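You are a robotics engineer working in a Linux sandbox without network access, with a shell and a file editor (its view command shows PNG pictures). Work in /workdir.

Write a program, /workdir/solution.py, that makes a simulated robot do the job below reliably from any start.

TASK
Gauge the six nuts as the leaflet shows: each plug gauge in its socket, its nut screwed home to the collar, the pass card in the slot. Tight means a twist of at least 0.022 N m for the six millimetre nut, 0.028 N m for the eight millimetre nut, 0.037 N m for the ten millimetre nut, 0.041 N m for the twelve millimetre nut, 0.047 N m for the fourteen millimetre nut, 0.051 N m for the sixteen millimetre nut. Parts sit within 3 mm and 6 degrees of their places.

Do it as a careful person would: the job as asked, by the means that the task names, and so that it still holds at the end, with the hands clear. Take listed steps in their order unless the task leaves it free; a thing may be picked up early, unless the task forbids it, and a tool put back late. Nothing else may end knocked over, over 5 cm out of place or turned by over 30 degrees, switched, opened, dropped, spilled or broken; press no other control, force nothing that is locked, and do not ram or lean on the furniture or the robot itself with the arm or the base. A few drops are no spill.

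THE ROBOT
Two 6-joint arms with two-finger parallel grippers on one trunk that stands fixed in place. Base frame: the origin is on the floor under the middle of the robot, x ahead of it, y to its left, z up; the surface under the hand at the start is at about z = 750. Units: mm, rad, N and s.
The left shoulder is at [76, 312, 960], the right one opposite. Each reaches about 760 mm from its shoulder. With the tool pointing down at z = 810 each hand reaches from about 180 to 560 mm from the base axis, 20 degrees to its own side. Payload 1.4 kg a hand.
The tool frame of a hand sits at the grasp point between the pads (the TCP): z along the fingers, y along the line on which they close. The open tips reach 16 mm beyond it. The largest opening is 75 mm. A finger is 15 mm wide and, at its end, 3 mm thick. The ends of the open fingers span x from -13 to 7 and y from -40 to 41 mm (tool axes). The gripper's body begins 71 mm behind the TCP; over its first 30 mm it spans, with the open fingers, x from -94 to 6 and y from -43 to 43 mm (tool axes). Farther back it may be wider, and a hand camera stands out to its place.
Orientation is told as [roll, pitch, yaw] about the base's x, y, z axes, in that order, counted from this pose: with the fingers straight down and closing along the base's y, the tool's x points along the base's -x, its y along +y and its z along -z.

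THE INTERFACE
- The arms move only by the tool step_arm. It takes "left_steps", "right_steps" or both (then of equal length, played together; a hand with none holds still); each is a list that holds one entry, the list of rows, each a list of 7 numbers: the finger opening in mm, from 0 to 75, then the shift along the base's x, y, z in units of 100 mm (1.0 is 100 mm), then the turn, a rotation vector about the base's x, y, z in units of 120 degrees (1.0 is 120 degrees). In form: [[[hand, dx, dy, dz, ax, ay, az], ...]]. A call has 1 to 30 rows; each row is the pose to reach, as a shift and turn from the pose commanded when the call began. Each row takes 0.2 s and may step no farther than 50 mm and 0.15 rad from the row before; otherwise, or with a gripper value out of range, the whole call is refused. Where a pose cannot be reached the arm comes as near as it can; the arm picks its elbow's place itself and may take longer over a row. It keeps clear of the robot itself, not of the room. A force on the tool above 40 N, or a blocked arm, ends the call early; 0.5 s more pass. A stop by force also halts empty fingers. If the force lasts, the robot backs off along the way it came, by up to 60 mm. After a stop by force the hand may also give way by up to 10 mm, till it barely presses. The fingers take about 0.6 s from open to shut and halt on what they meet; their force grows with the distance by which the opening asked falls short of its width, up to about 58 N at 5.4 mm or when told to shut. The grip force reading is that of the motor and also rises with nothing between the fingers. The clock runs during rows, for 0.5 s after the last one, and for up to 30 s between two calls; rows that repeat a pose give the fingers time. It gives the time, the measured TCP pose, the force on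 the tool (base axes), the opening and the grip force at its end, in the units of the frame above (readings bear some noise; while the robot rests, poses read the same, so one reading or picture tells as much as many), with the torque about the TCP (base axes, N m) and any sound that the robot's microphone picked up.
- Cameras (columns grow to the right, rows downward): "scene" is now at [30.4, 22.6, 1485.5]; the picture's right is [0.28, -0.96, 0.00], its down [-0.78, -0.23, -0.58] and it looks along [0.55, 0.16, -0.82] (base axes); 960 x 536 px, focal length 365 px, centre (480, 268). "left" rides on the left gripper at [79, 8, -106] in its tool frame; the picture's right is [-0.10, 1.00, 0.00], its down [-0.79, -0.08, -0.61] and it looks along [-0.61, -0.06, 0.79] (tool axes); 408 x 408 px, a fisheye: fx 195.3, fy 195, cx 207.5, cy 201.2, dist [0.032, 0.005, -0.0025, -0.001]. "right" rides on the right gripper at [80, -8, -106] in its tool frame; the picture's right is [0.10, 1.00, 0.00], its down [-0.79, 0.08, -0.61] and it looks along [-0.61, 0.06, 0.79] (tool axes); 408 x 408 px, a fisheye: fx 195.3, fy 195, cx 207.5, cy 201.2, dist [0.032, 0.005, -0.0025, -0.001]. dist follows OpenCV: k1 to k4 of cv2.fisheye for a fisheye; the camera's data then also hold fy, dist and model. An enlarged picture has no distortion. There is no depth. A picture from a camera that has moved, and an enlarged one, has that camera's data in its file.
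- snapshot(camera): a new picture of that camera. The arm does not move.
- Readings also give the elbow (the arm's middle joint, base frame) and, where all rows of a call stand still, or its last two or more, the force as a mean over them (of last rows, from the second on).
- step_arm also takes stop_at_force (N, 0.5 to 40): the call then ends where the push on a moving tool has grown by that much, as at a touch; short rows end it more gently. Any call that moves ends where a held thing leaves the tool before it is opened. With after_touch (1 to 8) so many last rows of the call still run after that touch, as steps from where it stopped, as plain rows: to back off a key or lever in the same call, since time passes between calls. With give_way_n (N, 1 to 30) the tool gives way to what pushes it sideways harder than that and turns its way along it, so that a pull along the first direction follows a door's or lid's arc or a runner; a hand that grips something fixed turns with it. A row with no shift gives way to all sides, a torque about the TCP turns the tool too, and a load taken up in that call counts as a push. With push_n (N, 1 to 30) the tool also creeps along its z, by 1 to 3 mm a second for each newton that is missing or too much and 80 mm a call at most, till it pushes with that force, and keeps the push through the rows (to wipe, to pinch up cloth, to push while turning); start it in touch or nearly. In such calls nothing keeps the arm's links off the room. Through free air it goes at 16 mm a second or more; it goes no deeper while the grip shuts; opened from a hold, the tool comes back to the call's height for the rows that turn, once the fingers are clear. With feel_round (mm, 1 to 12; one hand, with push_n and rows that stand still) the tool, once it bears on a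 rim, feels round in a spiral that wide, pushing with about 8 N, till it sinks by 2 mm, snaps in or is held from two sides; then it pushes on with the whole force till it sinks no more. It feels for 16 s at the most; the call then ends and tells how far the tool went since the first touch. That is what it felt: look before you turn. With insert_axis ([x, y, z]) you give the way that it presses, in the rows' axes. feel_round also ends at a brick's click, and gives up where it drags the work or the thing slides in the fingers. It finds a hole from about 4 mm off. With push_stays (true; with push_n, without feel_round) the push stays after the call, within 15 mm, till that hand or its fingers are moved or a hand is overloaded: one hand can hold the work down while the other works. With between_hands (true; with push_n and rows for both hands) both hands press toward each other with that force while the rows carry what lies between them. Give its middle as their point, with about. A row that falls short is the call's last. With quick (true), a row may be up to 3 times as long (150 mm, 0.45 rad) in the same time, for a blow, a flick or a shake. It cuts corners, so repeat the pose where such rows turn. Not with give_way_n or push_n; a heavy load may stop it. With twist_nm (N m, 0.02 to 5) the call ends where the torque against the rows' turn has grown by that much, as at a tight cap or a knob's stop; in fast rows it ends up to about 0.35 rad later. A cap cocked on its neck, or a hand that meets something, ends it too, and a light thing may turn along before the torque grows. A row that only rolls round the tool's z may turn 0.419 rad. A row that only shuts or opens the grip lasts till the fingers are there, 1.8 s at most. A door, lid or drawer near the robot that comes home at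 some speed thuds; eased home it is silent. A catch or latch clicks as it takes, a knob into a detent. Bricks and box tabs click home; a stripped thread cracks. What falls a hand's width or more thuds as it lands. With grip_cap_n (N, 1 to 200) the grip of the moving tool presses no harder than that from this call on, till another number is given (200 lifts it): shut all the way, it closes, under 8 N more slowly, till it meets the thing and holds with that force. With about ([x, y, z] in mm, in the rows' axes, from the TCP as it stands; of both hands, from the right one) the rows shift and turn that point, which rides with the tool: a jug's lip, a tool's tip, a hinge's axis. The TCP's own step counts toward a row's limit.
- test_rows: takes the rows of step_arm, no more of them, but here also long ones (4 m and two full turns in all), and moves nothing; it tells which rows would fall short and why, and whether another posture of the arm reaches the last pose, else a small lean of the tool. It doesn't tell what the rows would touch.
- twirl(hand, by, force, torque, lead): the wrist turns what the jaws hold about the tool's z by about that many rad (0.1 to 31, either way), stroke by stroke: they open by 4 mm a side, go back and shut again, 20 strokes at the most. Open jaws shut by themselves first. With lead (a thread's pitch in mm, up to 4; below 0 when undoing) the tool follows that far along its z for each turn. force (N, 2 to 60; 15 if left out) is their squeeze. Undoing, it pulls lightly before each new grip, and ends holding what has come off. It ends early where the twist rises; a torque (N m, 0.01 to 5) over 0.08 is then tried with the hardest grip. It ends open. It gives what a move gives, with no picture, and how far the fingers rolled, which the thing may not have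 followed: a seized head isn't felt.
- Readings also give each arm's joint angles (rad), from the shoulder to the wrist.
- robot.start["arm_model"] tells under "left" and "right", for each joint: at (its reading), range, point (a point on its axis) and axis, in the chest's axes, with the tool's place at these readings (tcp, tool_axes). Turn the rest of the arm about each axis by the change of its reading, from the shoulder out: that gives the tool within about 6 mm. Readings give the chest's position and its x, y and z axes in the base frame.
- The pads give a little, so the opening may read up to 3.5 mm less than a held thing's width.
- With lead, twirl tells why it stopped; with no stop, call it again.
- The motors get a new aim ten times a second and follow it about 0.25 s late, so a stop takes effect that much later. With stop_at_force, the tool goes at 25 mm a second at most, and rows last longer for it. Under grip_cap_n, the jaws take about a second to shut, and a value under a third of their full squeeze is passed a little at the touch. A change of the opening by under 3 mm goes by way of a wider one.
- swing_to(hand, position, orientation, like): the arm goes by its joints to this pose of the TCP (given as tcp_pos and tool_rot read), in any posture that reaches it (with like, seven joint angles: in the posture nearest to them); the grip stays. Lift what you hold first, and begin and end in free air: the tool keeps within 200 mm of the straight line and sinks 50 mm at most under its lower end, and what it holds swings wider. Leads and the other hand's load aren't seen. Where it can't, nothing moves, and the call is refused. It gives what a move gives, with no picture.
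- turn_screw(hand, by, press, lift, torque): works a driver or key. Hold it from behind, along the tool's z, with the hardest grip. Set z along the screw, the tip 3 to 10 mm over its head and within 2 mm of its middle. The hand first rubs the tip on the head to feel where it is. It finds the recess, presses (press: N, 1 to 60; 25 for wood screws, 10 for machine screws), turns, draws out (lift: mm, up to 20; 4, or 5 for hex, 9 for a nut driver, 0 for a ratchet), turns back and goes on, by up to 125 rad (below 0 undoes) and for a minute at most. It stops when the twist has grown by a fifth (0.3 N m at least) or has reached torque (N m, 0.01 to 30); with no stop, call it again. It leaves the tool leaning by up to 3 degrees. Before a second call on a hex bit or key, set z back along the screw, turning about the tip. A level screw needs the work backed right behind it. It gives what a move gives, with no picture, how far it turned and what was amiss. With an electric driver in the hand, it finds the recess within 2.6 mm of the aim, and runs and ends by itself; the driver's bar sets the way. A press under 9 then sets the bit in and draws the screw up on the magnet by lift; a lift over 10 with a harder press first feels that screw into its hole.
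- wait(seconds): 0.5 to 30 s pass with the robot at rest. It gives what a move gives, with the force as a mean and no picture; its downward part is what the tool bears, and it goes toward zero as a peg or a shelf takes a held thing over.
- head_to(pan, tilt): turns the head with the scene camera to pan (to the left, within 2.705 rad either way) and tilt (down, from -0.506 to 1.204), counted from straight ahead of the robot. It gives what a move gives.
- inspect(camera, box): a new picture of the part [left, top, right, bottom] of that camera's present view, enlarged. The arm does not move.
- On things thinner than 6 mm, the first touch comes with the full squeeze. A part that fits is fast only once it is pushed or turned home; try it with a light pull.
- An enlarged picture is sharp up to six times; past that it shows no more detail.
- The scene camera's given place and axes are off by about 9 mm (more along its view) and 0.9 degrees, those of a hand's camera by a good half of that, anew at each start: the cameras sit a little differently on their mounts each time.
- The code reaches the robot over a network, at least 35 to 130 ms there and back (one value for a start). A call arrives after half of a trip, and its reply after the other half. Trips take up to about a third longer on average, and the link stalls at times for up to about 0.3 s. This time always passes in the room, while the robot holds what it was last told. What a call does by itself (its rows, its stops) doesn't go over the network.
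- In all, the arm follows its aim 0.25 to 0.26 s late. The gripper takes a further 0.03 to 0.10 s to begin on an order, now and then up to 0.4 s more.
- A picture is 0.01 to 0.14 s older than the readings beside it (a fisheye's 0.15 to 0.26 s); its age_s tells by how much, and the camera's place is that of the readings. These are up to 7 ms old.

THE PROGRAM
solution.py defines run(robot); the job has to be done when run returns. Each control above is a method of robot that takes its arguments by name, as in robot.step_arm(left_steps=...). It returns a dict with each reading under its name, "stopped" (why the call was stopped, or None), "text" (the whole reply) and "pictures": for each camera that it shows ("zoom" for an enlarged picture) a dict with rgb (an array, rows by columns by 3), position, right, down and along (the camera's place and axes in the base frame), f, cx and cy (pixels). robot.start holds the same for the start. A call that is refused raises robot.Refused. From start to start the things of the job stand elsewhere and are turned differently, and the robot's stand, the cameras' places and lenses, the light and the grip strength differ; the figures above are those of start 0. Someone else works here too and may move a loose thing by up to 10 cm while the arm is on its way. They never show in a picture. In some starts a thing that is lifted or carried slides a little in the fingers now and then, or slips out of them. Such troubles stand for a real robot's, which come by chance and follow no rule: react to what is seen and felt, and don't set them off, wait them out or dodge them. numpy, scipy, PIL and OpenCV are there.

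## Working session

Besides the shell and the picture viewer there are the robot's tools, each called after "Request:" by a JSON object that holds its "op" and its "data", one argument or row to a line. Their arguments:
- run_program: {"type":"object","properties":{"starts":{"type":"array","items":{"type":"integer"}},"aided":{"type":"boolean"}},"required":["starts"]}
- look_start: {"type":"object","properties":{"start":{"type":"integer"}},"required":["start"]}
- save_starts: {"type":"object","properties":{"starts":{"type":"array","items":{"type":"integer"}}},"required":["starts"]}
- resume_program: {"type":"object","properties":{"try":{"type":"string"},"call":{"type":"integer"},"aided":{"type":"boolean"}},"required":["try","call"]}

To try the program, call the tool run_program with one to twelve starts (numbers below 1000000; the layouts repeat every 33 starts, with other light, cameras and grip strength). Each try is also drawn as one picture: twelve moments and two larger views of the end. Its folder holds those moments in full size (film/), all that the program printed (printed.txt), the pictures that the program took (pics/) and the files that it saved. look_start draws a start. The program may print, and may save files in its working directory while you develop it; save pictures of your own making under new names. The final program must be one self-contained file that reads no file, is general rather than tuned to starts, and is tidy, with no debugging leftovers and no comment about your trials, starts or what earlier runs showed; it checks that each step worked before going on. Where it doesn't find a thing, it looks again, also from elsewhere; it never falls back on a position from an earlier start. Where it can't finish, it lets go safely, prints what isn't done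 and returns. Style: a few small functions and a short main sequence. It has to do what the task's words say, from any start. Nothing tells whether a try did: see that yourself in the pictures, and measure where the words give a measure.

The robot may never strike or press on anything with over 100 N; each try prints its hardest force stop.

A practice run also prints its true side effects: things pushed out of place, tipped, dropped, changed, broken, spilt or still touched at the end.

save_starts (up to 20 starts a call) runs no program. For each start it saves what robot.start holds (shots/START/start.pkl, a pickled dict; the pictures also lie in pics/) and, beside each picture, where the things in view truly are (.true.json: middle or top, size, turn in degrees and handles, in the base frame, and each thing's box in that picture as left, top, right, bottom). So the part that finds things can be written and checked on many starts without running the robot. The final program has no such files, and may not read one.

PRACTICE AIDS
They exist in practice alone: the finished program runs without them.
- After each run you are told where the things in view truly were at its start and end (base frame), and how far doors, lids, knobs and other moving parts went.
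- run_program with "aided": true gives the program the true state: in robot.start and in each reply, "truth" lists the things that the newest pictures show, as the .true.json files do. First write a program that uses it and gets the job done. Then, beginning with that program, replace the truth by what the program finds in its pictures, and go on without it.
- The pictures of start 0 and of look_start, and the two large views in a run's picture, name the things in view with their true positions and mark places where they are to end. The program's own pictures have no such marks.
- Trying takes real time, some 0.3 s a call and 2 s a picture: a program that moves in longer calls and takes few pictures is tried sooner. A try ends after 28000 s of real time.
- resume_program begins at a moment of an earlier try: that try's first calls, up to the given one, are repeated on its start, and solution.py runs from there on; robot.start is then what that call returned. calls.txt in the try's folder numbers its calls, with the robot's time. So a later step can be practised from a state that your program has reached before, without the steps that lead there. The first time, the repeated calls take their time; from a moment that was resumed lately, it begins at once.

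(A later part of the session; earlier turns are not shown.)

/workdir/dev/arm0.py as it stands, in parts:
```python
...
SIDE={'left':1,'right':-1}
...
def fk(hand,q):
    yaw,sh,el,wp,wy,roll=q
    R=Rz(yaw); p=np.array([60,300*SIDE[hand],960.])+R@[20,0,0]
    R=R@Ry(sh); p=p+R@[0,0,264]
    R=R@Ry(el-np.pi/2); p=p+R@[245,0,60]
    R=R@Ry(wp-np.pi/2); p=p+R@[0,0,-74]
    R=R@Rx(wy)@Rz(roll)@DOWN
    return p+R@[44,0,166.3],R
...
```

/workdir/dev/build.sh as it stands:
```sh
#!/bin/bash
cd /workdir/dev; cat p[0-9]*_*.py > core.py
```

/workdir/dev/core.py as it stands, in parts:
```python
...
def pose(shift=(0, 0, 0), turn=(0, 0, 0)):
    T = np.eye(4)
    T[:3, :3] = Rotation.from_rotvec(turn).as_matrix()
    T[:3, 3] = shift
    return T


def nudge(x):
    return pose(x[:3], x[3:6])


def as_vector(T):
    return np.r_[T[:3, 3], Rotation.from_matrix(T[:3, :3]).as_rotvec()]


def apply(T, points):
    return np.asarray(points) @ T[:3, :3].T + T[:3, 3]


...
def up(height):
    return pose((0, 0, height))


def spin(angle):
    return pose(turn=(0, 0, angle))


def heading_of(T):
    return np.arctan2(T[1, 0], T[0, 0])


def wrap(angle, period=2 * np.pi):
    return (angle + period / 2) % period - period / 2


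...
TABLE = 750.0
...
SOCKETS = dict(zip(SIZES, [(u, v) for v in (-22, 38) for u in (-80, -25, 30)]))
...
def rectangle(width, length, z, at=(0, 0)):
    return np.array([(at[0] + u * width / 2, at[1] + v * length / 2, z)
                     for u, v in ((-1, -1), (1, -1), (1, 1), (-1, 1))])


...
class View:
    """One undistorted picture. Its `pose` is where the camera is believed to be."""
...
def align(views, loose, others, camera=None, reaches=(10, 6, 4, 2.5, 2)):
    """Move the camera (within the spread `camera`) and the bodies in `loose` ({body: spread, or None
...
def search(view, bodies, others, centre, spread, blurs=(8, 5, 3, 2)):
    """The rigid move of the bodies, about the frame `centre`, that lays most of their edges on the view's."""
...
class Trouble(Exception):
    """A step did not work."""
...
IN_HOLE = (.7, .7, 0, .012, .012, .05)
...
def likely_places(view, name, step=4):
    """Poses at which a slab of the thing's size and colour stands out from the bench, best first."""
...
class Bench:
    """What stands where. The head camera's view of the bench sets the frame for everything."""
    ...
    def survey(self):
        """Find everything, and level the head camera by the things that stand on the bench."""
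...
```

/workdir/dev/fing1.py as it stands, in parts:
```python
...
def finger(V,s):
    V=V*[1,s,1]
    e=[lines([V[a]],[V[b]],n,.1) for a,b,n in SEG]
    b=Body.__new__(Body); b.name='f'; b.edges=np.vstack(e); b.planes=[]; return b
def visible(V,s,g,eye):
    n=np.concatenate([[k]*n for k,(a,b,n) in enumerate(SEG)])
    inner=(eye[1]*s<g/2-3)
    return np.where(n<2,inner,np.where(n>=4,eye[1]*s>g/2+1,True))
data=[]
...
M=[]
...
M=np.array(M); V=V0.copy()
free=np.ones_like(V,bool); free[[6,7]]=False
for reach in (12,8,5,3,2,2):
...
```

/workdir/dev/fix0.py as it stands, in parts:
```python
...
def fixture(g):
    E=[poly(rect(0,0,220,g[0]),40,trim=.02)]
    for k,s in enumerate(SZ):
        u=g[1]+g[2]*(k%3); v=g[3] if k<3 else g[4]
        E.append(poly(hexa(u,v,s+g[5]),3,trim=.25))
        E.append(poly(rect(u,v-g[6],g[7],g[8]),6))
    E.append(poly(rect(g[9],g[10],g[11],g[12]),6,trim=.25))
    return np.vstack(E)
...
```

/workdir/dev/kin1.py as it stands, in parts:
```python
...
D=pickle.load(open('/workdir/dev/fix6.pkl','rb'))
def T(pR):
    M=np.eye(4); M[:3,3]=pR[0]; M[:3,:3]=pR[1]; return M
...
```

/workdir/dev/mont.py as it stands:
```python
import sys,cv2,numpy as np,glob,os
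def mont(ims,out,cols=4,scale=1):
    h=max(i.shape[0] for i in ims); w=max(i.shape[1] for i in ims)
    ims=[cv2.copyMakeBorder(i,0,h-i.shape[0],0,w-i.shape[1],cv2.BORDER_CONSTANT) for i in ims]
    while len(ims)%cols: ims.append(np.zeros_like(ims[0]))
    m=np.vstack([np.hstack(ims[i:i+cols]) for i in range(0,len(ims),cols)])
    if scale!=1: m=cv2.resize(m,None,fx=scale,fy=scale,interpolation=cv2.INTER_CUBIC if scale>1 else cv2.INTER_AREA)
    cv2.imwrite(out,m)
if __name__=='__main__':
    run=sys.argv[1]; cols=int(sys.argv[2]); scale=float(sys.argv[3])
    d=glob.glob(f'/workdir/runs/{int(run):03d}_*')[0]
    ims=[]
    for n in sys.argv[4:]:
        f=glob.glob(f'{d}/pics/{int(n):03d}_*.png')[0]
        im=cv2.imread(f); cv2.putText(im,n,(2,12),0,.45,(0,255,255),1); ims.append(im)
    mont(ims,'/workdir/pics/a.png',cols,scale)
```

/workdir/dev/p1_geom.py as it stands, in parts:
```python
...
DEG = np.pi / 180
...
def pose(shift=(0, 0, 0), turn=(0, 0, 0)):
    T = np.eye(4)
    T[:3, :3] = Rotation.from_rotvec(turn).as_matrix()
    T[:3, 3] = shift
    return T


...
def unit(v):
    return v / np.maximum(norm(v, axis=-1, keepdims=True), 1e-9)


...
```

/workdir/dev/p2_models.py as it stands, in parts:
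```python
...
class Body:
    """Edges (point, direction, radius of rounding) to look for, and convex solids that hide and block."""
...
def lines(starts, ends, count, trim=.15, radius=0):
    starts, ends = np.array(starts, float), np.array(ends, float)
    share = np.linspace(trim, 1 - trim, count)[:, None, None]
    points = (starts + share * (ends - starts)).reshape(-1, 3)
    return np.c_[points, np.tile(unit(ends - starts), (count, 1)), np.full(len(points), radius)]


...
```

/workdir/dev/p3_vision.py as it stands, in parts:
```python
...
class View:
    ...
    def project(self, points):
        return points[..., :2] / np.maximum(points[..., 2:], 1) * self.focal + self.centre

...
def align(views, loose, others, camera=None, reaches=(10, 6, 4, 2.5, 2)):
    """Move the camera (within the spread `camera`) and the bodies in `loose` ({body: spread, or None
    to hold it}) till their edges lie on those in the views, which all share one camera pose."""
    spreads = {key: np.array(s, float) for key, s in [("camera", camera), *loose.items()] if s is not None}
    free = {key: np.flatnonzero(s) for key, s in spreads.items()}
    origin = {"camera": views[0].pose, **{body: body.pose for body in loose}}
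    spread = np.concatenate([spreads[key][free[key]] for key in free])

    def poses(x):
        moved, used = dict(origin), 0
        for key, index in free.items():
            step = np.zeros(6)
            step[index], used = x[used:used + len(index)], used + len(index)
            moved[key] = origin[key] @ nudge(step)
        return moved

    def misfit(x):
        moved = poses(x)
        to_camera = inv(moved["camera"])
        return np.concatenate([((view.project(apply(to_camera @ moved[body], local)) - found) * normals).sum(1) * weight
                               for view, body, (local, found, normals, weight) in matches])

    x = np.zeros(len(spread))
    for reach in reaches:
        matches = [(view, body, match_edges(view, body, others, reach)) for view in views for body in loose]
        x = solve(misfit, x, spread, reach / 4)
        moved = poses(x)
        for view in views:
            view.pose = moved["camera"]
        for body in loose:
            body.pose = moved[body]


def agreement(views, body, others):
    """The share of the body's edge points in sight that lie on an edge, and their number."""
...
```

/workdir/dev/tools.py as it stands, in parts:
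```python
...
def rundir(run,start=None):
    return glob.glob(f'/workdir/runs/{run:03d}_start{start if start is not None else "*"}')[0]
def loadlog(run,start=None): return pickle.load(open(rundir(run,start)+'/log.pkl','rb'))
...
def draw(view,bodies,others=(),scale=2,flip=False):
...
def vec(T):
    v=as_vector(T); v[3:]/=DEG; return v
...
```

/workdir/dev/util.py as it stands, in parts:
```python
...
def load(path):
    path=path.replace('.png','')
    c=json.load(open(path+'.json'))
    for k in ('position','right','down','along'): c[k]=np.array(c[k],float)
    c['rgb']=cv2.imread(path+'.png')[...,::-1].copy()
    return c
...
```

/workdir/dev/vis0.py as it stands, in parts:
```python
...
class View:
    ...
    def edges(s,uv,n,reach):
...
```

View /workdir/pics/a.png

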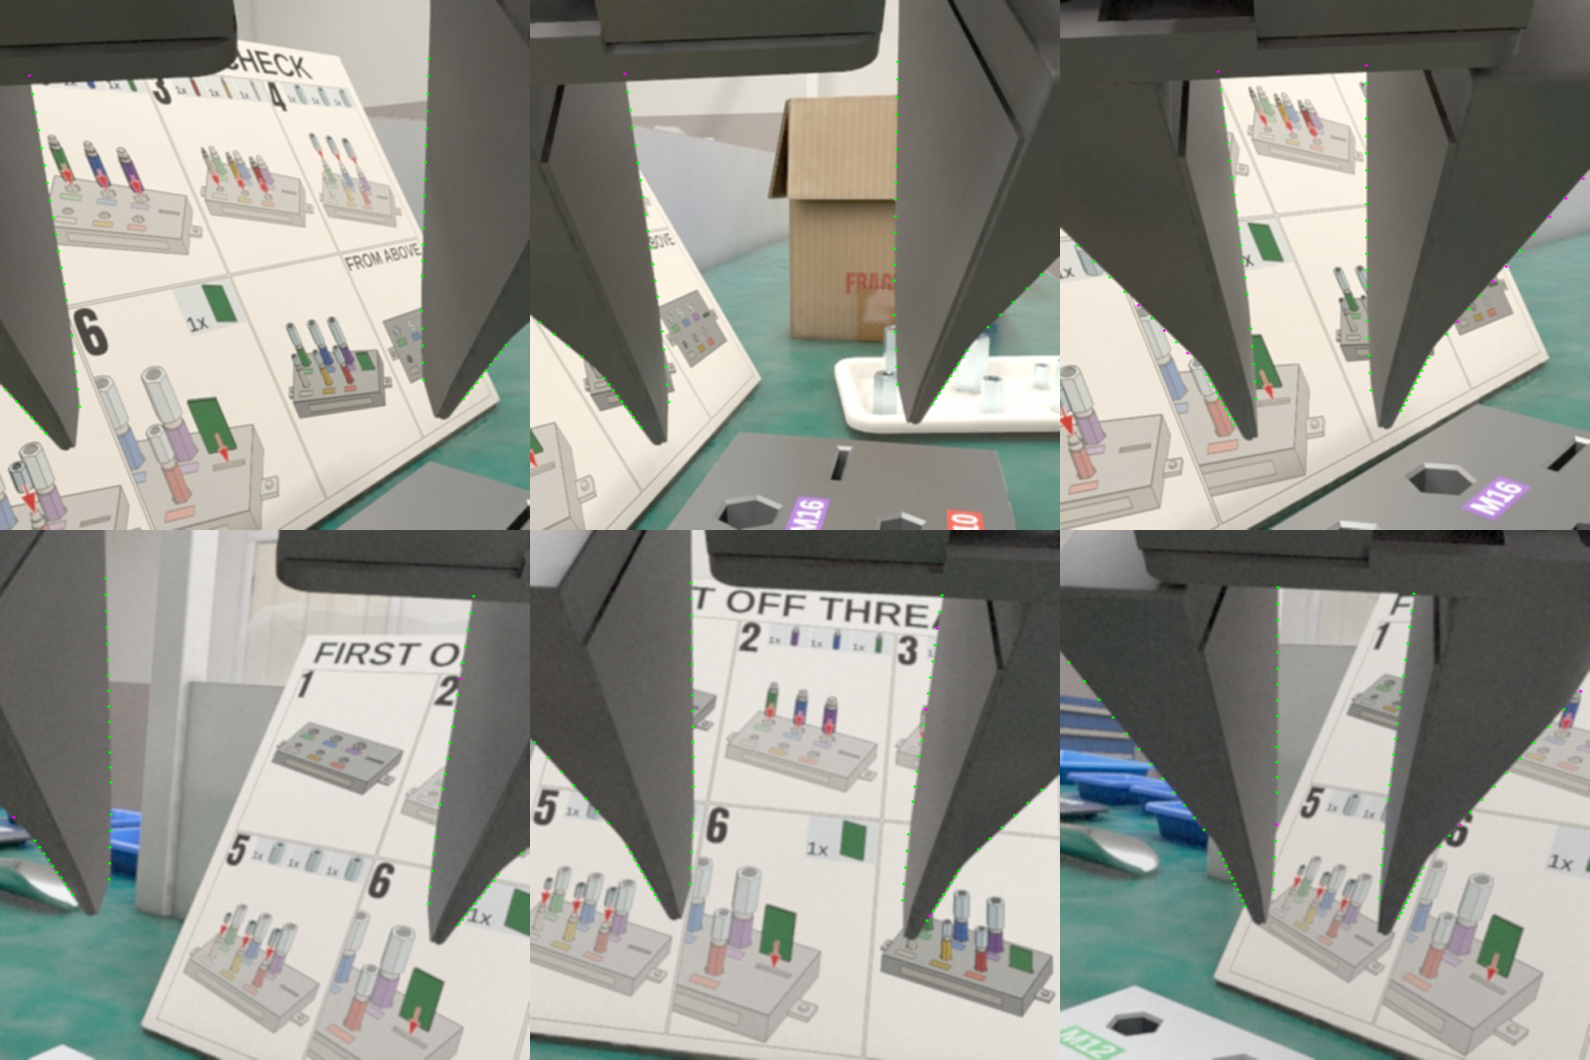

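```bash
cd /workdir; sed -i 's/^V0=.*/V0=np.array([(-2,0,16.9),(-15.3,0,3),(-52,2.4,-38),(7,3.65,10),(7.3,7.45,-12.2),(7.9,25.2,-55.7),(7,0,-55),(5.5,0,-15),(5,0.2,12),(5,3,12)],float)/; s/^SEG=.*/SEG=[(0,1,5),(1,2,14),(3,4,10),(4,5,12),(8,9,4)]/; s/np.where(n>=4,eye\[1\]\*s>g\/2+1,True)/True/; s/free\[\[6,7\]\]=False/free[[6,7]]=False; free[8:,:2]=False/' dev/fing1.py
cat >> dev/fing1.py <<'E'
for k,(st,h,vs) in enumerate(data):
    o=[]
    for v in vs:
        v.pose=v.nom@nudge(M[k]); ref=inv(v.pose)[:3,3]; B=[]
        for s in (1,-1):
            b=finger(V,s); b.pose=pose((0,s*v.gap/2,0)); b.edges=b.edges[visible(V,s,v.gap,v.pose[:3,3])]; B.append(b)
        v.pose=v.nom
        m=search(v,B,[],v.pose,[3,3,8,.005,.005,.005],(12,6,3,2)); v.pose=inv(m)@v.pose
        align([v],dict.fromkeys(B),[],(3,3,7,.004,.004,.004))
        o.append(f"{v.gap:.0f}:"+str((inv(v.pose)[:3,3]-ref).round(1)))
    print(st,h,*o)
E
python3 dev/fing1.py | tail -28
cat > dev/kin2.py <<'E'
from kin1 import *
FM={(36,'left'):(-1.33,2.88,9.16),(36,'right'):(2.58,-1.74,-10.02),(38,'left'):(1.22,-.75,-2.64),(38,'right'):(-.29,-5.96,-.83),(41,'left'):(3.44,3.59,-.56),(41,'right'):(3.17,-.37,-6.22),(43,'left'):(-.74,2.24,-14.15),(43,'right'):(.65,-.36,-9.19)}
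Q0=np.array([0,.5,1.6,.4,0,0])
for (st,h),rows in D.items():
        rows=[r for r in rows if r['agree']>.7]
        Q=np.array([r['q'] for r in rows])
        dq=np.vstack([np.zeros(6),np.diff(Q,axis=0)]); dq[0,0]=-arm0.SIDE[h]*.1
        s=0;S=[]
        for d in dq: s=np.clip(s-d[0],-.0021,.0021); S.append(s)
        def res(x,prior=True):
            out=[]
            for r,s in zip(rows,S):
                q=r['q']+x[:6]+x[18:24]*(r['q']-Q0); q[0]+=s
                F=T(arm0.fk(h,q))@inv(T(arm0.fk(h,r['q'])))
                c=pose((450,0,750))
                pred=c@nudge(x[12:18])@inv(c)@F@r['read']@nudge(x[6:12])
                e=as_vector(pose((0,0,-130))@inv(pred)@r['true']@pose((0,0,130)))
                out.append(e/[.3,.3,.3,.001,.001,.001])
            if not prior: return np.array(out)*[.3,.3,.3,.001/DEG,.001/DEG,.001/DEG]
            return np.r_[np.ravel(out),x[:6]/[.015,.015,.02,.04,.04,.04],x[6:9]/[3,3,7],x[9:12]/.006,x[12:15]/7,x[15:18]/[.004,.004,.01],x[18:24]/.01]
        s=least_squares(res,np.zeros(24),x_scale=np.r_[[.01]*6,[1]*3,[.01]*3,[1]*3,[.01]*9]); x=s.x
        e=res(x,False)
        print(st,h[0],'rms',np.sqrt((e**2).mean(0)),'dq',x[:6]/DEG,'mt',(x[6:9]-FM[st,h]).round(1),'W',x[12:15].round(1),x[15:18]/DEG,'gain',x[18:]*100)
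E
cd dev; python3 kin2.py
```

```text
2 0.41514723314807256
2 0.41434715246181125
[[ -2.76   0.06  17.62]
 [-16.98   0.     2.78]
 [-52.83   2.4  -37.24]
 [  5.89   3.74   9.99]
 [  6.15   7.46 -11.9 ]
 [  6.81  25.19 -55.7 ]
 [  7.     0.   -55.  ]
 [  5.5    0.   -15.  ]
 [  5.     0.2   16.24]
 [  5.     3.    17.4 ]]
36 left [-1.24  3.68 10.12] [ 0.47 -0.45 -0.24]
36 right [ 2.57 -1.13 -9.42] [-0.34 -0.49  0.22]
38 left [ 1.27  0.02 -1.75] [-0.09  0.29 -0.3 ]
38 right [-0.39 -5.19  0.06] [ 0.25 -0.19  0.04]
41 left [3.67 4.34 0.4 ] [-0.2   0.62 -0.49]
41 right [ 3.04  0.42 -5.28] [-0.06 -0.13  0.01]
43 left [ -0.56   3.05 -13.18] [ 0.03 -0.37  0.69]
43 right [ 0.27  0.25 -8.53] [-0.15 -0.25 -0.21]
36 left 75:[ 0.1  0.1 -0.1] 50:[ 0.   0.  -0.3] 25:[-0.   0.2  0.2] 8:[-0.  -0.5  1.9] 8:[-0.1 -1.4  4.8] 75:[ 0.3  0.1 -0.4] 50:[1.  0.2 0.2] 25:[0.  0.  0.1]
36 right 75:[ 0.4 -0.1  0.3] 50:[ 0.  -0.1 -0.4] 25:[-0.1  0.  -0.2] 8:[0.1 0.5 0.4] 8:[-0.3  0.2  1.4] 75:[-0.7 -0.2 -0.5] 50:[ 0.2 -0.  -0.1] 25:[ 0.1 -0.   0.7]
38 left 75:[-0.1 -0.2  0.4] 50:[-0.3 -0.1  0. ] 25:[ 0.  -0.2 -0.1] 8:[0.  0.4 1.1] 8:[-0.2 -0.5  3.2] 75:[-0.  -0.1 -0. ] 50:[ 0.1  0.3 -0.1] 25:[ 0.2 -0.2 -0.2]
38 right 75:[ 0.1 -0.4  0.8] 50:[ 0.  -0.  -0.4] 25:[0.  0.2 0.2] 8:[-0.  -0.8  6.5] 7:[-0.3 -0.9  4. ] 74:[ 0.3 -0.6 -0.4] 50:[ 0.3  0.1 -0.3] 25:[ 0.2 -0.3  0.1]
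41 left 75:[-0.3  0.1 -0.4] 50:[-0.1 -0.1 -0.2] 25:[ 0.1 -0.1  0. ] 8:[-0.1 -0.1 -0.1] 8:[ 0.4 -0.1  0.4] 75:[-0.4  0.2 -0.3] 50:[-0.3 -0.   0. ] 25:[ 0.3  0.3 -0. ]
41 right 75:[-0.4  0.1 -0.2] 50:[0.1 0.1 0.1] 25:[ 0.   0.1 -0.6] 8:[ 0.  -0.2  0.1] 8:[ 0.1 -0.3 -0.2] 75:[ 0.   0.1 -0.1] 50:[-0.1  0.2 -0.8] 25:[-0.1 -0.3  0.1]
43 left 75:[-0.   0.   0.2] 50:[-0.1 -0.2 -0.3] 25:[ 0.3 -0.3  0.8] 8:[-0.4 -0.5  1.3] 8:[ 0.1 -0.6  3.9] 75:[ 0.3  0.1 -0.2] 50:[-0.1  0.   0.1] 25:[ 0.3 -0.4 -0.4]
43 right 75:[0.1 0.1 0.1] 50:[ 0.6  0.  -0.5] 25:[ 0.1 -0.3  0.3] 8:[-0.1  0.   2.3] 8:[-0.4 -0.5  2.4] 75:[ 0.5  0.1 -0.4] 50:[ 0.4  0.2 -0.4] 25:[-0.1 -0.3  0.4]
36 l rms [0.29 0.48 0.29 0.1  0.08 0.1 ] dq [ 0.41 -0.51  0.62  2.59 -0.66  0.94] mt [0.7 4.1 1. ] W [ 12.4   3.5 -10.7] [ 0.16 -0.03 -0.41] gain [-1.96  0.04  0.27 -0.23 -1.79 -0.21]
36 r rms [0.25 0.25 0.21 0.04 0.11 0.05] dq [-0.14 -0.37  0.22 -1.13  0.99 -1.56] mt [0.2 1.6 0.1] W [ 3.8  2.6 -4.4] [-0.18 -0.07 -0.05] gain [ 0.27 -0.29 -0.33 -0.93 -1.43 -0.07]
38 l rms [0.39 0.37 0.26 0.05 0.06 0.09] dq [-0.12 -0.21 -0.32  0.68  1.18 -0.25] mt [0.7 1.  2.1] W [-11.6  -1.4  -7.3] [ 0.02 -0.11  0.41] gain [ 0.09  0.05  0.35 -0.66 -1.17 -0.13]
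38 r rms [0.22 0.3  0.17 0.04 0.05 0.03] dq [ 0.71  0.06 -0.2  -1.15 -0.8   2.55] mt [ 0.   5.1 -0.6] W [-11.8  -5.   -6.9] [-0.22 -0.21  0.13] gain [ 0.86  0.09  0.05 -0.39 -0.73 -0.08]
41 l rms [0.54 0.56 0.32 0.09 0.08 0.11] dq [ 0.79 -0.05 -0.95  5.21 -3.17  1.07] mt [1.8 2.5 1.8] W [ 14.8   2.7 -15.9] [ 0.11 -0.08 -0.29] gain [-1.09 -0.15  0.57 -0.54 -1.68 -0.31]
41 r rms [0.25 0.21 0.15 0.04 0.04 0.04] dq [-0.04 -0.4   0.57 -2.98  0.45  3.79] mt [-1.1  2.5  0.1] W [-8.7 -0.4 -4. ] [-0.15 -0.13 -0.3 ] gain [ 0.17  0.08 -0.25 -0.57 -0.5  -0.34]
43 l rms [0.28 0.58 0.34 0.11 0.09 0.09] dq [-0.3  -0.2  -0.93  0.11 -0.49 -2.89] mt [-1.2  4.5  2.3] W [ -3.5  -5.6 -15.4] [ 0.48 -0.44  0.26] gain [-0.91  0.1   0.25 -0.5  -2.35  0.16]
43 r rms [0.22 0.2  0.2  0.04 0.05 0.04] dq [ 0.06  0.14  0.54 -0.11 -1.28  2.37] mt [-0.5  3.8  0.2] W [ 2.3 -5.4 -3.3] [-0.08 -0.04  0.35] gain [ 0.39 -0.25  0.13 -0.3  -0.61 -0.24]
```

```bash
cd /workdir; python3 - <<'E'
import sys; sys.path.insert(0,'dev')
from tools import *
import arm0
for i in range(12):
    s=pickle.load(open(f'shots/{i}/start.pkl','rb'))
    v=View(loadlog(5,33+i)[0][2]['pictures']['scene'])
    log=loadlog(5,33+i)
    w=[r for n,k,r in log if n=='snapshot' and k['camera']=='scene'][-1]
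    v=View(w['pictures']['scene'])
    F=likely_places(v,'fixture')[0]
    if F[1,0]>0: F=F@spin(np.pi)
    o=[]
    for sz,(u,vv) in SOCKETS.items():
        p=apply(F,(u,vv,0)); o.append([int(np.hypot(p[0]-60,p[1]-300*sd)) for sd in (1,-1)])
    print(i,s['chest position'],vec(F)[[0,1,5]].round(),o)
print(s.keys()); print(log[1][2]['text']); print({k:v for k,v in s['pictures']['left'].items() if k!='rgb'})
E
```

```text
0 [0.2, -0.2, 959.8] [486.  14. -90.] [[453, 564], [480, 527], [512, 493], [507, 608], [532, 574], [561, 544]]
1 [-0.1, -0.1, 960.0] [ 458. -142.  -90.] [[521, 444], [561, 418], [603, 397], [566, 496], [603, 472], [642, 454]]
2 [-0.1, -0.1, 960.2] [486. -90. -90.] [[509, 497], [544, 467], [582, 442], [558, 547], [590, 520], [625, 497]]
3 [-0.1, 0.1, 960.0] [642. 546.   0.] [[549, 964], [600, 994], [651, 1026], [576, 1016], [625, 1044], [674, 1075]]
4 [-0.1, 0.1, 960.0] [426. -90. -90.] [[463, 449], [501, 416], [542, 388], [509, 497], [544, 467], [582, 442]]
5 [0.1, -0.0, 960.2] [ 498. -278.  -10.] [[685, 355], [722, 409], [762, 463], [641, 373], [681, 424], [722, 477]]
6 [-0.1, 0.0, 959.8] [ 526. -130.  -90.] [[565, 509], [600, 484], [639, 465], [613, 562], [646, 540], [682, 523]]
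7 [-0.1, -0.0, 959.9] [486. -38. -90.] [[479, 529], [511, 495], [546, 465], [530, 576], [559, 545], [592, 518]]
8 [0.0, 0.0, 959.9] [ 466. -330.  -10.] [[715, 325], [749, 380], [786, 435], [668, 334], [704, 388], [743, 442]]
9 [-0.0, -0.1, 959.8] [538.  14. -90.] [[500, 602], [525, 568], [554, 537], [555, 649], [578, 617], [605, 588]]
10 [-0.2, -0.1, 960.2] [ 514. -378.  -10.] [[779, 381], [815, 436], [852, 491], [733, 382], [771, 437], [810, 492]]
11 [-0.0, -0.1, 960.0] [470. -78. -90.] [[489, 491], [524, 459], [563, 432], [538, 540], [570, 511], [605, 487]]
dict_keys(['stopped', 'text', 't', 'left_tcp_pos', 'left_tool_rot', 'left_wrist_force', 'left_torque', 'left_finger_gap', 'left_gripper_force', 'left_joint angles', 'left_elbow', 'right_tcp_pos', 'right_tool_rot', 'right_wrist_force', 'right_torque', 'right_finger_gap', 'right_gripper_force', 'right_joint angles', 'right_elbow', 'chest position', 'chest axes', 'head pan, tilt', 'pictures', 'arm_model'])
t: 1.6
left_tcp_pos: [189.2, 479.5, 999.4]
left_tool_rot: [0.005, 0.0, 0.002]
left_wrist_force: [0.0, 1.3, -1.2]
left_torque: [0.02, -0.04, -0.02]
left_finger_gap: 75.0
left_gripper_force: 0.0
left_joint angles: [-0.799, -0.087, 0.0, 1.831, 1.393, 1.576, -0.798]
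left_elbow: [58.2, 298.1, 1223.1]
right_tcp_pos: [305.8, -138.3, 977.5]
right_tool_rot: [0.003, -0.009, 0.0]
right_wrist_force: [-0.9, -0.2, -0.5]
right_torque: [0.01, -0.04, -0.01]
right_finger_gap: 75.0
right_gripper_force: 0.0
right_joint angles: [0.51, 0.22, 0.0, 1.59, 1.323, 1.573, 0.51]
right_elbow: [127.9, -261.9, 1218.0]
left joints allow a turn about the tool's z of: [1.222, -3.142]
chest position: [-0.0, 0.1, 959.9]
chest axes: [[1.0, 0.0, 0.0], [0.0, 1.0, 0.0], [0.0, 0.0, 1.0]]
head pan, tilt: [-0.024, 1.038]
{'position': array([ 197.9,  448.1, 1119.1]), 'right': array([0.09, 1.  , 0.01]), 'down': array([ 0.79, -0.08,  0.61]), 'along': array([ 0.61, -0.05, -0.79]), 'f': 195.3, 'cx': 207.5, 'cy': 201.2, 'fy': 195.0, 'dist': array([ 0.03,  0.01, -0.  , -0.  ]), 'model': 'fisheye', 'age_s': 0.249}
```

```bash
cd /workdir; python3 - <<'E'
import re
p='dev/p1_geom.py'; s=open(p).read()
s=s.replace("T[:3, :3] = Rotation.from_rotvec(turn).as_matrix()","T[:3, :3] = cv2.Rodrigues(np.array(turn, float))[0]")
open(p,'w').write(s)
p='dev/p3_vision.py'; s=open(p).read()
s=s.replace('''till their edges lie on those in the views, which all share one camera pose."""''','''till their edges lie on those in the views, which were all taken from one place."""''')
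s=s.replace('''    spread = np.concatenate([spreads[key][free[key]] for key in free])
''','''    spread = np.concatenate([spreads[key][free[key]] for key in free])
    turned = {view: inv(view.pose) @ views[0].pose for view in views}
''')
s=s.replace('''        return np.concatenate([((view.project(apply(to_camera @ moved[body], local)) - found) * normals).sum(1) * weight
                               for view, body, (local, found, normals, weight) in matches])''','''        return np.concatenate([weight * ((view.project(apply(turned[view] @ to_camera @ moved[body], local)) - found)
                                         * normals).sum(1) for view, body, (local, found, normals, weight) in matches])''')
s=s.replace('''            view.pose = moved["camera"]''','''            view.pose = moved["camera"] @ inv(turned[view])''')
open(p,'w').write(s)
p='dev/p2_models.py'; s=open(p).read()
s+='''def make_finger(side):
    """One finger in the tool's frame, with the hand shut."""
    flip = (1, side, 1)
    starts = np.array([(-2.8, .1, 17.6), (-17, 0, 2.8), (5.9, 3.7, 10), (6.2, 7.5, -11.9), (5, .2, 16.2)]) * flip
    ends = np.array([(-17, 0, 2.8), (-52.8, 2.4, -37.2), (6.2, 7.5, -11.9), (6.8, 25.2, -55.7), (5, 3, 17.4)]) * flip
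    edges = [lines([a], [b], count, .1) for a, b, count in zip(starts, ends, (5, 14, 10, 12, 4))]
    tip, waist, root = (np.array([(x, y, z) for x in (back, 6.5) for y in (0, thick)]) * flip
                        for back, thick, z in ((-1, 3, 16), (-29, 7.5, -12), (-83, 31, -71)))
    return Body("finger", edges, [np.vstack([tip, waist]), np.vstack([waist, root])])


'''
open(p,'w').write(s)
E
cat > dev/p5_arm.py <<'E'
# ---------------------------------------------------------------- the arms

DOWN = np.diag([-1., 1, -1, 1])
LOWEST = np.array([-2.5, -1.536, .5, -1.536, -1.536, -2.059])
HIGHEST = np.array([2.5, 2.059, 3.054, 1.536, 1.536, 2.059])
USUAL = np.array([0, .5, 1.6, .4, 0, 0])
WRIST = np.array([-44, 0, -166.3])
BENCH_CENTRE = pose((450, 0, 820))
BASE_PLAY = .12 * DEG


def hand_pose(point, heading, lean):
    """The fingers point down, and lean out towards the heading."""
    return pose(point, (0, 0, heading)) @ pose(turn=(0, -lean, 0)) @ DOWN


def tool_of(side, joints):
    yaw, shoulder, elbow, pitch, sway, roll = joints
    return (pose((60, 300 * side, 960), (0, 0, yaw)) @ pose((20, 0, 0), (0, shoulder, 0))
            @ pose((0, 0, 264), (0, elbow - np.pi / 2, 0)) @ pose((245, 0, 60), (0, pitch - np.pi / 2, 0))
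            @ pose((0, 0, -74), (sway, 0, 0)) @ spin(roll) @ DOWN @ pose(-WRIST))


def joints_of(side, tool):
    x, y, z = apply(tool, WRIST) - (60, 300 * side, 960)
    yaw = np.arctan2(y, x)
    R = spin(-yaw) @ tool @ DOWN
    pitch, sway, roll = np.arctan2(R[0, 2], R[2, 2]), -np.arcsin(R[1, 2]), np.arctan2(R[1, 0], R[1, 1])
    out, rise = np.hypot(x, y) - 20 + 74 * np.sin(pitch), z + 74 * np.cos(pitch)
    span, upper, fore = np.hypot(out, rise), 264, 252.24
    shoulder = np.arctan2(out, rise) - np.arccos(np.clip((upper ** 2 + span ** 2 - fore ** 2) / (2 * upper * span), -1, 1))
    elbow = np.pi + np.arctan2(60, 245) - np.arccos(np.clip((upper ** 2 + fore ** 2 - span ** 2) / (2 * upper * fore), -1, 1))
    return np.array([yaw, shoulder, elbow, pitch + np.pi - shoulder - elbow, sway, roll])


def between(start, end, step=30, turn=.12):
    """Evenly spaced poses after the start, up to the end."""
    shift, swing = end[:3, 3] - start[:3, 3], as_vector(end @ inv(start))[3:]
    count = int(max(norm(shift) / step, norm(swing) / turn)) + 1
    return [pose(start[:3, 3] + shift * share, swing * share) @ pose(-start[:3, 3]) @ start
            for share in np.arange(1, count + 1) / count]


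class Arm:
    """An arm that learns from its camera how far the hand truly is from where the motors read it."""

    def __init__(self, robot, name):
        self.robot, self.name, self.side = robot, name, 1 if name == "left" else -1
        self.fingers = [make_finger(1), make_finger(-1)]
        self.mount, self.opening, self.held, self.in_hand = np.eye(4), 75, None, None
        self.errors = np.zeros(21)  # joint zeros, joint gains, the base's pose, the tool's shift
        self.doubt = np.diag(np.r_[.012, .012, .02, [.04] * 3, [.01] * 6, [9] * 3, .004, .004, .01, [2] * 3] ** 2)
        self.play, self.travel, self.joints = 0, 0, None
        self.take(robot.start)

    def take(self, reply):
        self.reply, self.gap = reply, reply[f"{self.name}_finger_gap"]
        self.force = np.array(reply[f"{self.name}_wrist_force"])
        turn = Rotation.from_euler("xyz", reply[f"{self.name}_tool_rot"]).as_rotvec()
        self.read = pose(reply[f"{self.name}_tcp_pos"], turn) @ DOWN
        self.pass_through(joints_of(self.side, self.read))
        self.update()

    def pass_through(self, joints):
        if self.joints is not None:
            self.play = np.clip(self.play - (joints - self.joints)[0], -BASE_PLAY, BASE_PLAY)
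            self.travel += norm((joints - self.joints) * (500, 500, 400, 250, 200, 100))
        self.joints = joints

    def update(self):
        self.tool = self.true_tool(self.errors)
        for finger, side in zip(self.fingers, (1, -1)):
            finger.pose = self.tool @ pose((0, side * self.gap / 2, 0))
        if self.held:
            self.held.pose = self.tool @ self.in_hand

    def true_tool(self, errors):
        joints = self.joints + errors[:6] + errors[6:12] * (self.joints - USUAL) + np.eye(6)[0] * self.play
        return BENCH_CENTRE @ nudge(errors[12:18]) @ inv(BENCH_CENTRE) @ tool_of(self.side, joints) @ pose(errors[18:])

    def joints_for(self, tool):
        """The readings at which the tool will truly be there."""
        errors = self.errors
        tool = BENCH_CENTRE @ inv(BENCH_CENTRE @ nudge(errors[12:18])) @ tool @ pose(-errors[18:])
        return USUAL + (joints_of(self.side, tool) - errors[:6] - USUAL) / (1 + errors[6:12])

    def learn(self, seen):
        """Kalman update of the errors by a seen pose of the tool."""
        self.doubt[12:18, 12:18] += np.diag([.06] * 3 + [1.2e-4] * 3) ** 2 * (self.travel + 10)
        noise, prior, self.travel = np.diag([.2] * 3 + [.002] * 3) ** 2, self.errors, 0
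        for _ in range(3):
            misfit = [as_vector(inv(seen) @ self.true_tool(self.errors + step)) for step in np.eye(22, 21) * 1e-4]
            J = (np.array(misfit[:-1]) - misfit[-1]).T / 1e-4
            gain = self.doubt @ J.T @ inv(J @ self.doubt @ J.T + noise)
            self.errors = prior - gain @ (misfit[-1] + J @ (prior - self.errors))
        self.doubt -= gain @ J @ self.doubt
        self.update()

    def view(self, points):
        """An enlarged picture of these points from the hand's camera."""
        lens = self.robot.start["pictures"][self.name]
        nominal = pose((79.5, 8 * self.side, -106))
        nominal[:3, 2] = unit(np.array([-.61, -.06 * self.side, .79]))
        nominal[:3, 0] = unit(np.array([-.1 * self.side, 1, 0]))
        nominal[:3, 1] = np.cross(nominal[:3, 2], nominal[:3, 0])
        rays = apply(inv(self.tool @ self.mount @ nominal), points)
        angle = np.arctan2(norm(rays[:, :2], axis=1), rays[:, 2])[:, None]
        pixels = unit(rays[:, :2]) * angle * (1 + .032 * angle ** 2) * lens["f"] + (lens["cx"], lens["cy"])
        half = np.clip(np.ptp(pixels, axis=0).max() / 2 + 5, 35, 115)
        middle = np.clip((pixels.min(0) + pixels.max(0)) / 2, half, 408 - half)
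        reply = self.robot.inspect(camera=self.name, box=[*map(float, middle - half), *map(float, middle + half)])
        view = View(reply["pictures"]["zoom"])
        view.on_hand = self.mount @ inv(self.read) @ view.pose
        view.pose = self.tool @ view.on_hand
        return view

    def calibrate(self):
        """Find how the camera sits on the hand from the half open fingers."""
        self.follow([self.tool] * 3, 50)
        view = self.view(apply(self.tool, [(0, -40, 20), (0, 40, 20), (-45, 0, -45)]))
        view.image = 255 * (view.image / 255) ** .6
        move = search(view, self.fingers, [], view.pose, (3, 3, 8, .005, .005, .005), (12, 6, 3, 2))
        view.pose = inv(move) @ view.pose
        align([view], dict.fromkeys(self.fingers), [], (3, 3, 7, .004, .004, .004))
        if min(agreement([view], finger, [])[0] for finger in self.fingers) < .6:
            raise Trouble(f"the {self.name} camera does not show its fingers")
        self.mount = inv(self.tool) @ view.pose @ inv(view.on_hand) @ self.mount

    def follow(self, path, opening=None, start=None, **options):
        """Move the tool through these true poses, one a row. Returns why it was stopped, if it was."""
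        openings = np.broadcast_to(self.opening if opening is None else opening, len(path))
        aim, play = self.read if start is None else tool_of(self.side, self.joints_for(start)), self.play
        joints = [self.joints_for(tool) for tool in path]
        for first in range(0, len(path), 30):
            rows = []
            for target, width in zip(joints[first:first + 30], openings[first:]):
                self.pass_through(target - np.eye(6)[0] * np.clip(self.play - (target - self.joints)[0] - self.play, -BASE_PLAY, BASE_PLAY) * 0)
                goal = tool_of(self.side, target - np.eye(6)[0] * self.play)
                rows.append([float(width), *(goal - aim)[:3, 3] / 100, *as_vector(goal @ inv(aim))[3:] / (120 * DEG)])
            aim, self.opening = goal, rows[-1][0]
            self.take(self.robot.step_arm(**{f"{self.name}_steps": [rows]}, **options))
            if self.reply["stopped"]:
                return self.reply["stopped"]

    def go(self, *goals, opening=None, **options):
        path = [self.tool]
        for goal in goals:
            path += between(path[-1], goal)
        return self.follow(path[1:] + path[-1:], opening, **options)

    def settle(self, goal, within=.5):
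        """Correct the arm's sag and friction till the tool is there."""
        for _ in range(5):
            miss = as_vector(inv(goal) @ self.tool)
            if norm(miss * (1, 1, 1, 60, 60, 60)) < within:
                break
            self.go(goal)


E
sed -i 's/^                self.pass_through(target - np.eye.*/                self.pass_through(target)/' dev/p5_arm.py
dev/build.sh; python3 - <<'E'
import sys; sys.path.insert(0,'/workdir/dev')
from tools import *
s=pickle.load(open('/workdir/shots/3/start.pkl','rb'))
class R: start=s
for h in ('left','right'):
    a=Arm(R,h); print(vec(inv(a.read)@a.tool), a.joints)
    c=View(s['pictures'][h]); print(inv(a.read)@c.pose)
E
```

```text
[ 0. -0. -0. -0. -0. -0.] [ 0.42  0.09  1.75  1.3   0.01 -0.42]
[[  -0.1    -0.79   -0.61   79.83]
 [   1.     -0.08   -0.06    7.58]
 [   0.     -0.61    0.79 -106.32]
 [   0.      0.      0.      1.  ]]
[ 0. -0. -0.  0.  0.  0.] [ 0.19  0.11  1.72  1.31  0.   -0.19]
[[   0.1    -0.79   -0.61   79.32]
 [   1.      0.08    0.06   -8.48]
 [  -0.     -0.61    0.79 -107.09]
 [   0.      0.      0.      1.  ]]
```

```bash
cd /workdir; python3 - <<'E'
p='dev/p5_arm.py'; s=open(p).read()
a=s.index("        lens = self.robot.start"); b=s.index("        angle = np.arctan2(norm(rays")
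s=s[:a]+"        rays = apply(inv(self.tool @ self.mount @ self.camera), points)\n"+s[b:]
s=s.replace('''* lens["f"] + (lens["cx"], lens["cy"])''','''* self.lens.focal + self.lens.centre''')
s=s.replace('''        self.take(robot.start)
''','''        self.take(robot.start)
        self.lens = View(robot.start["pictures"][name])
        self.camera = inv(self.read) @ self.lens.pose
''')
a=s.index("    def follow("); b=s.index("    def go(")
s=s[:a]+'''    def follow(self, path, opening=None, start=None, **options):
        """Move the tool through these true poses, one a row. Returns why it was stopped, if it was."""
        openings = np.broadcast_to(self.opening if opening is None else opening, len(path))
        targets = np.array([self.joints_for(tool) for tool in path])
        play, yaw = self.play, self.joints[0] + self.play
        for target in targets:
            play, yaw = np.clip(play - 3 * (target[0] - yaw), -BASE_PLAY, BASE_PLAY), target[0]
            target[0] -= play
        aim = self.aim if start else self.read
        for first in range(0, len(path), 30):
            goals = [tool_of(self.side, target) for target in targets[first:first + 30]]
            rows = [[float(width), *(goal - aim)[:3, 3] / 100, *as_vector(goal @ inv(aim))[3:] / (120 * DEG)]
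                    for goal, width in zip(goals, openings[first:])]
            reply = self.robot.step_arm(**{f"{self.name}_steps": [rows]}, **options)
            halted = reply["stopped"] or ("out of reach" if "out of reach" in reply["text"] else None)
            for target in targets[first:first + 30]:
                if not halted and abs(target[0] - targets[-1, 0]) > .01:
                    self.pass_through(target)
            self.take(reply)
            self.aim = aim = self.read if halted else goals[-1]
            self.opening = rows[-1][0]
            if halted:
                return halted

'''+s[b:]
open(p,'w').write(s)
E
cat > dev/p6_plan.py <<'E'
# ---------------------------------------------------------------- choosing grips

GRIP = np.array([1., 0, 7])


def cloud(corners, step=7):
    """Points all over a convex solid."""
    hull = ConvexHull(corners)
    points = [a + (b - a) * u + (c - a) * v for a, b, c in np.array(corners, float)[hull.simplices]
              for n in [int(max(norm(b - a), norm(c - a), norm(c - b)) / step) + 1]
              for u in np.arange(n + 1) / n for v in np.arange(n + 1) / n if u + v < 1.001]
    return np.array(points)[np.unique(np.round(np.array(points) / (.7 * step)), axis=0, return_index=True)[1]]


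def block(low, high):
    return np.array([(x, y, z) for x in (low[0], high[0]) for y in (low[1], high[1]) for z in (low[2], high[2])])


FINGER_CLOUD = np.vstack([make_finger(1).corners, cloud(make_finger(1).corners[:8], 4), cloud(make_finger(1).corners[8:], 9)])
PALM_CLOUD = cloud(block((-94, -55, -150), (12, 55, -71)), 14)
CAMERA_CLOUD = cloud(block((-16, -16, -28), (16, 16, 2)))


def hand_cloud(arm, opening):
    finger = FINGER_CLOUD + (0, opening / 2, 0)
    return np.vstack([finger, finger * (1, -1, 1), PALM_CLOUD, apply(arm.camera, CAMERA_CLOUD)])


def distance(points, body):
    local = apply(inv(body.pose), points)
    local = local[((local > body.corners.min(0) - 25) & (local < body.corners.max(0) + 25)).all(1)]
    return min((local @ planes[:, :3].T + planes[:, 3]).max(1).min(initial=25) for planes in body.planes)


def clearance(arm, tool, opening, things):
    points = apply(tool, hand_cloud(arm, opening))
    return min(points[:, 2].min() - TABLE, *(distance(points, thing) for thing in things if thing.pose is not None))


def reach_margin(arm, tool):
    joints = arm.joints_for(tool)
    return min((joints - LOWEST).min(), (HIGHEST - joints).min())


def grip_on(height, lean, turn=0):
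    """The tool's pose in the frame of an upright part, holding it at that height."""
    return hand_pose((0, 0, height), turn, lean) @ pose(-GRIP)


E
dev/build.sh
cat > dev/dev.py <<'E'
import sys,os,copy; sys.path.insert(0,'/workdir/dev')
from tools import *
class Log:
    def __init__(s,robot): s.robot=robot; s.log=[('start',{},robot.start)]; s.start=robot.start; s.Refused=robot.Refused; s.n=0
    def __getattr__(s,n):
        def f(**k):
            s.n+=1
            r=getattr(s.robot,n)(**k); s.log.append((n,k,r)); s.last=r
            if r.get('truth'): s.truth=r['truth']
            return r
        return f
    def save(s): pickle.dump(s.log,open('log.pkl','wb'))
class P(pickle.Pickler):
    def persistent_id(s,o): return 'robot' if isinstance(o,Log) else None
def checkpoint(rb,name,state):
    P(open(f'ck_{name}.pkl','wb')).dump((rb.n,state)); print('CHECKPOINT',name,rb.n)
def restore(rb,run,name,start=None):
    u=pickle.Unpickler(open(rundir(run,start)+f'/ck_{name}.pkl','rb')); u.persistent_load=lambda k:rb
    rb.n,state=u.load(); return state
def show(rb,view,bodies,others,tag=''):
    im=draw(view,bodies,others,1.5,True); cv2.putText(im,f'{rb.n} {tag}',(2,14),0,.5,(0,255,255),1); cv2.imwrite(f'v{rb.n:04d}{tag}.jpg',im)
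def truth(rb,word):
    for t in rb.truth:
        if word in t['name']: return t
E
cat > solution.py <<'E'
import sys; sys.path.insert(0,'/workdir/dev')
from dev import *
def run(robot):
    rb=Log(robot)
    try: main(rb)
    finally: rb.save()
def fix(rb,b,arm,anchors,points,wide=False,loose={}):
    v=arm.view(points); others=b.things+arm.fingers; before=arm.tool
    if wide: v.pose=inv(search(v,anchors,others,v.pose,[8,8,8,.05,.05,.05]))@v.pose
    align([v],{**dict.fromkeys(anchors),**loose},others,(6,6,6,.04,.04,.04))
    arm.learn(v.pose@inv(v.on_hand))
    print(rb.n,'fix',vec(inv(before)@arm.tool),[round(agreement([v],a,others)[0],2) for a in [anchors[0],*loose]])
    show(rb,v,anchors+list(loose)+arm.fingers,others)
    return v
def rep(rb,arm,tag,goal):
    print(rb.n,tag,'miss',vec(pose(-goal[:3,3])@arm.tool@inv(goal)@pose(goal[:3,3])),'F',arm.force,'gap',arm.gap,arm.reply['stopped'],[l for l in arm.reply['text'].split('\n') if 'sound' in l or 'hear' in l])
def main(rb):
    arms={h:Arm(rb,h) for h in ('left','right')}
    for a in arms.values():
        a.go(hand_pose((190,480*a.side,1000),0,0)); a.calibrate(); print(vec(a.mount))
    rb.head_to(pan=-0.12,tilt=1.0)
    b=Bench(rb); b.survey()
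    a=arms['left']; g=b.gauges[16]; lean=32*DEG
    checkpoint(rb,'survey',(b,arms))
    sock=b.fixture.pose@pose((*SOCKETS[16],6))
    def best(T):
        rad=np.arctan2(T[1,3]-300*a.side,T[0,3]-60)
        return T@spin(np.round(wrap(rad-heading_of(T))/(60*DEG))*60*DEG)
    G=grip_on(45,lean); g.pose=best(g.pose); pick=g.pose@G; place=best(sock)@G
    print('clear',clearance(a,pick,35,[t for t in b.things if t is not g]),reach_margin(a,pick),reach_margin(a,place),reach_margin(a,up(90)@place))
    a.go(hand_pose((300,300,1000),0,.3),up(90)@pick,opening=40)
    H=[b.holder,*b.in_holder]
    fix(rb,b,a,H,np.vstack([apply(t.pose,t.corners) for t in H]),True)
    a.go(up(40)@pick); a.settle(up(40)@pick); rep(rb,a,'hover',up(40)@pick)
    fix(rb,b,a,H,np.vstack([apply(t.pose,t.corners) for t in H]))
    a.settle(up(40)@pick); a.go(pick); rep(rb,a,'down',pick); a.settle(pick); rep(rb,a,'down',pick)
    fix(rb,b,a,[t for t in H if t is not g],np.vstack([apply(t.pose,t.corners) for t in H]),loose={g:IN_HOLE})
    pick=g.pose@G; a.settle(pick); rep(rb,a,'down',pick)
    a.follow([a.tool]*4,0,grip_cap_n=25); rep(rb,a,'shut',pick)
    a.held,a.in_hand=g,inv(a.tool)@g.pose
    a.go(up(90)@pick); rep(rb,a,'lift',up(90)@pick)
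    v=a.view(apply(g.pose,g.corners)); p0=g.pose
    align([v],{g:(2,2,2,.05,.05,.05)},a.fingers); print('in hand',vec(inv(p0)@g.pose)); show(rb,v,[g]+a.fingers,a.fingers+[g])
    a.in_hand=inv(a.tool)@g.pose; place=best(sock)@inv(a.in_hand)
    a.go(up(90)@place); rep(rb,a,'over',up(90)@place)
    F=b.fixture; FP=apply(F.pose,rectangle(220,130,30))
    fix(rb,b,a,[F],FP,True)
    for k in range(3):
        a.go(up(30)@place); a.settle(up(30)@place); rep(rb,a,'hover',up(30)@place)
        fix(rb,b,a,[F],FP)
    v=a.view(apply(g.pose,g.corners)); p0=g.pose
    align([v],{g:(2,2,2,.05,.05,.05)},a.fingers); print('in hand',vec(inv(p0)@g.pose)); show(rb,v,[g,F]+a.fingers,a.fingers+[g])
    print(truth(rb,'purple'),vec(g.pose))
    checkpoint(rb,'hover',(b,arms,place))
    for z in (24,18,12,6,3,0,-3,-6):
        a.follow(between(up(z+3)@place,up(z)@place,1),start=True,stop_at_force=15); rep(rb,a,f'z{z}',place)
        if a.reply['stopped']: break
    fix(rb,b,a,[F],FP); print(truth(rb,'purple'),vec(g.pose))
    a.held=None; a.follow([a.tool]*4,40); rep(rb,a,'open',place)
    v=fix(rb,b,a,[F],FP,loose={g:(2,2,5,.05,.05,.1)}); print(truth(rb,'purple'),vec(inv(best(sock))@g.pose))
    a.go(up(60)@place)
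    v=fix(rb,b,a,[F],FP,loose={g:(2,2,5,.05,.05,.1)}); print(truth(rb,'purple'),vec(inv(best(sock))@g.pose))
    checkpoint(rb,'placed',(b,arms))
E
```

```text
(no output)
```

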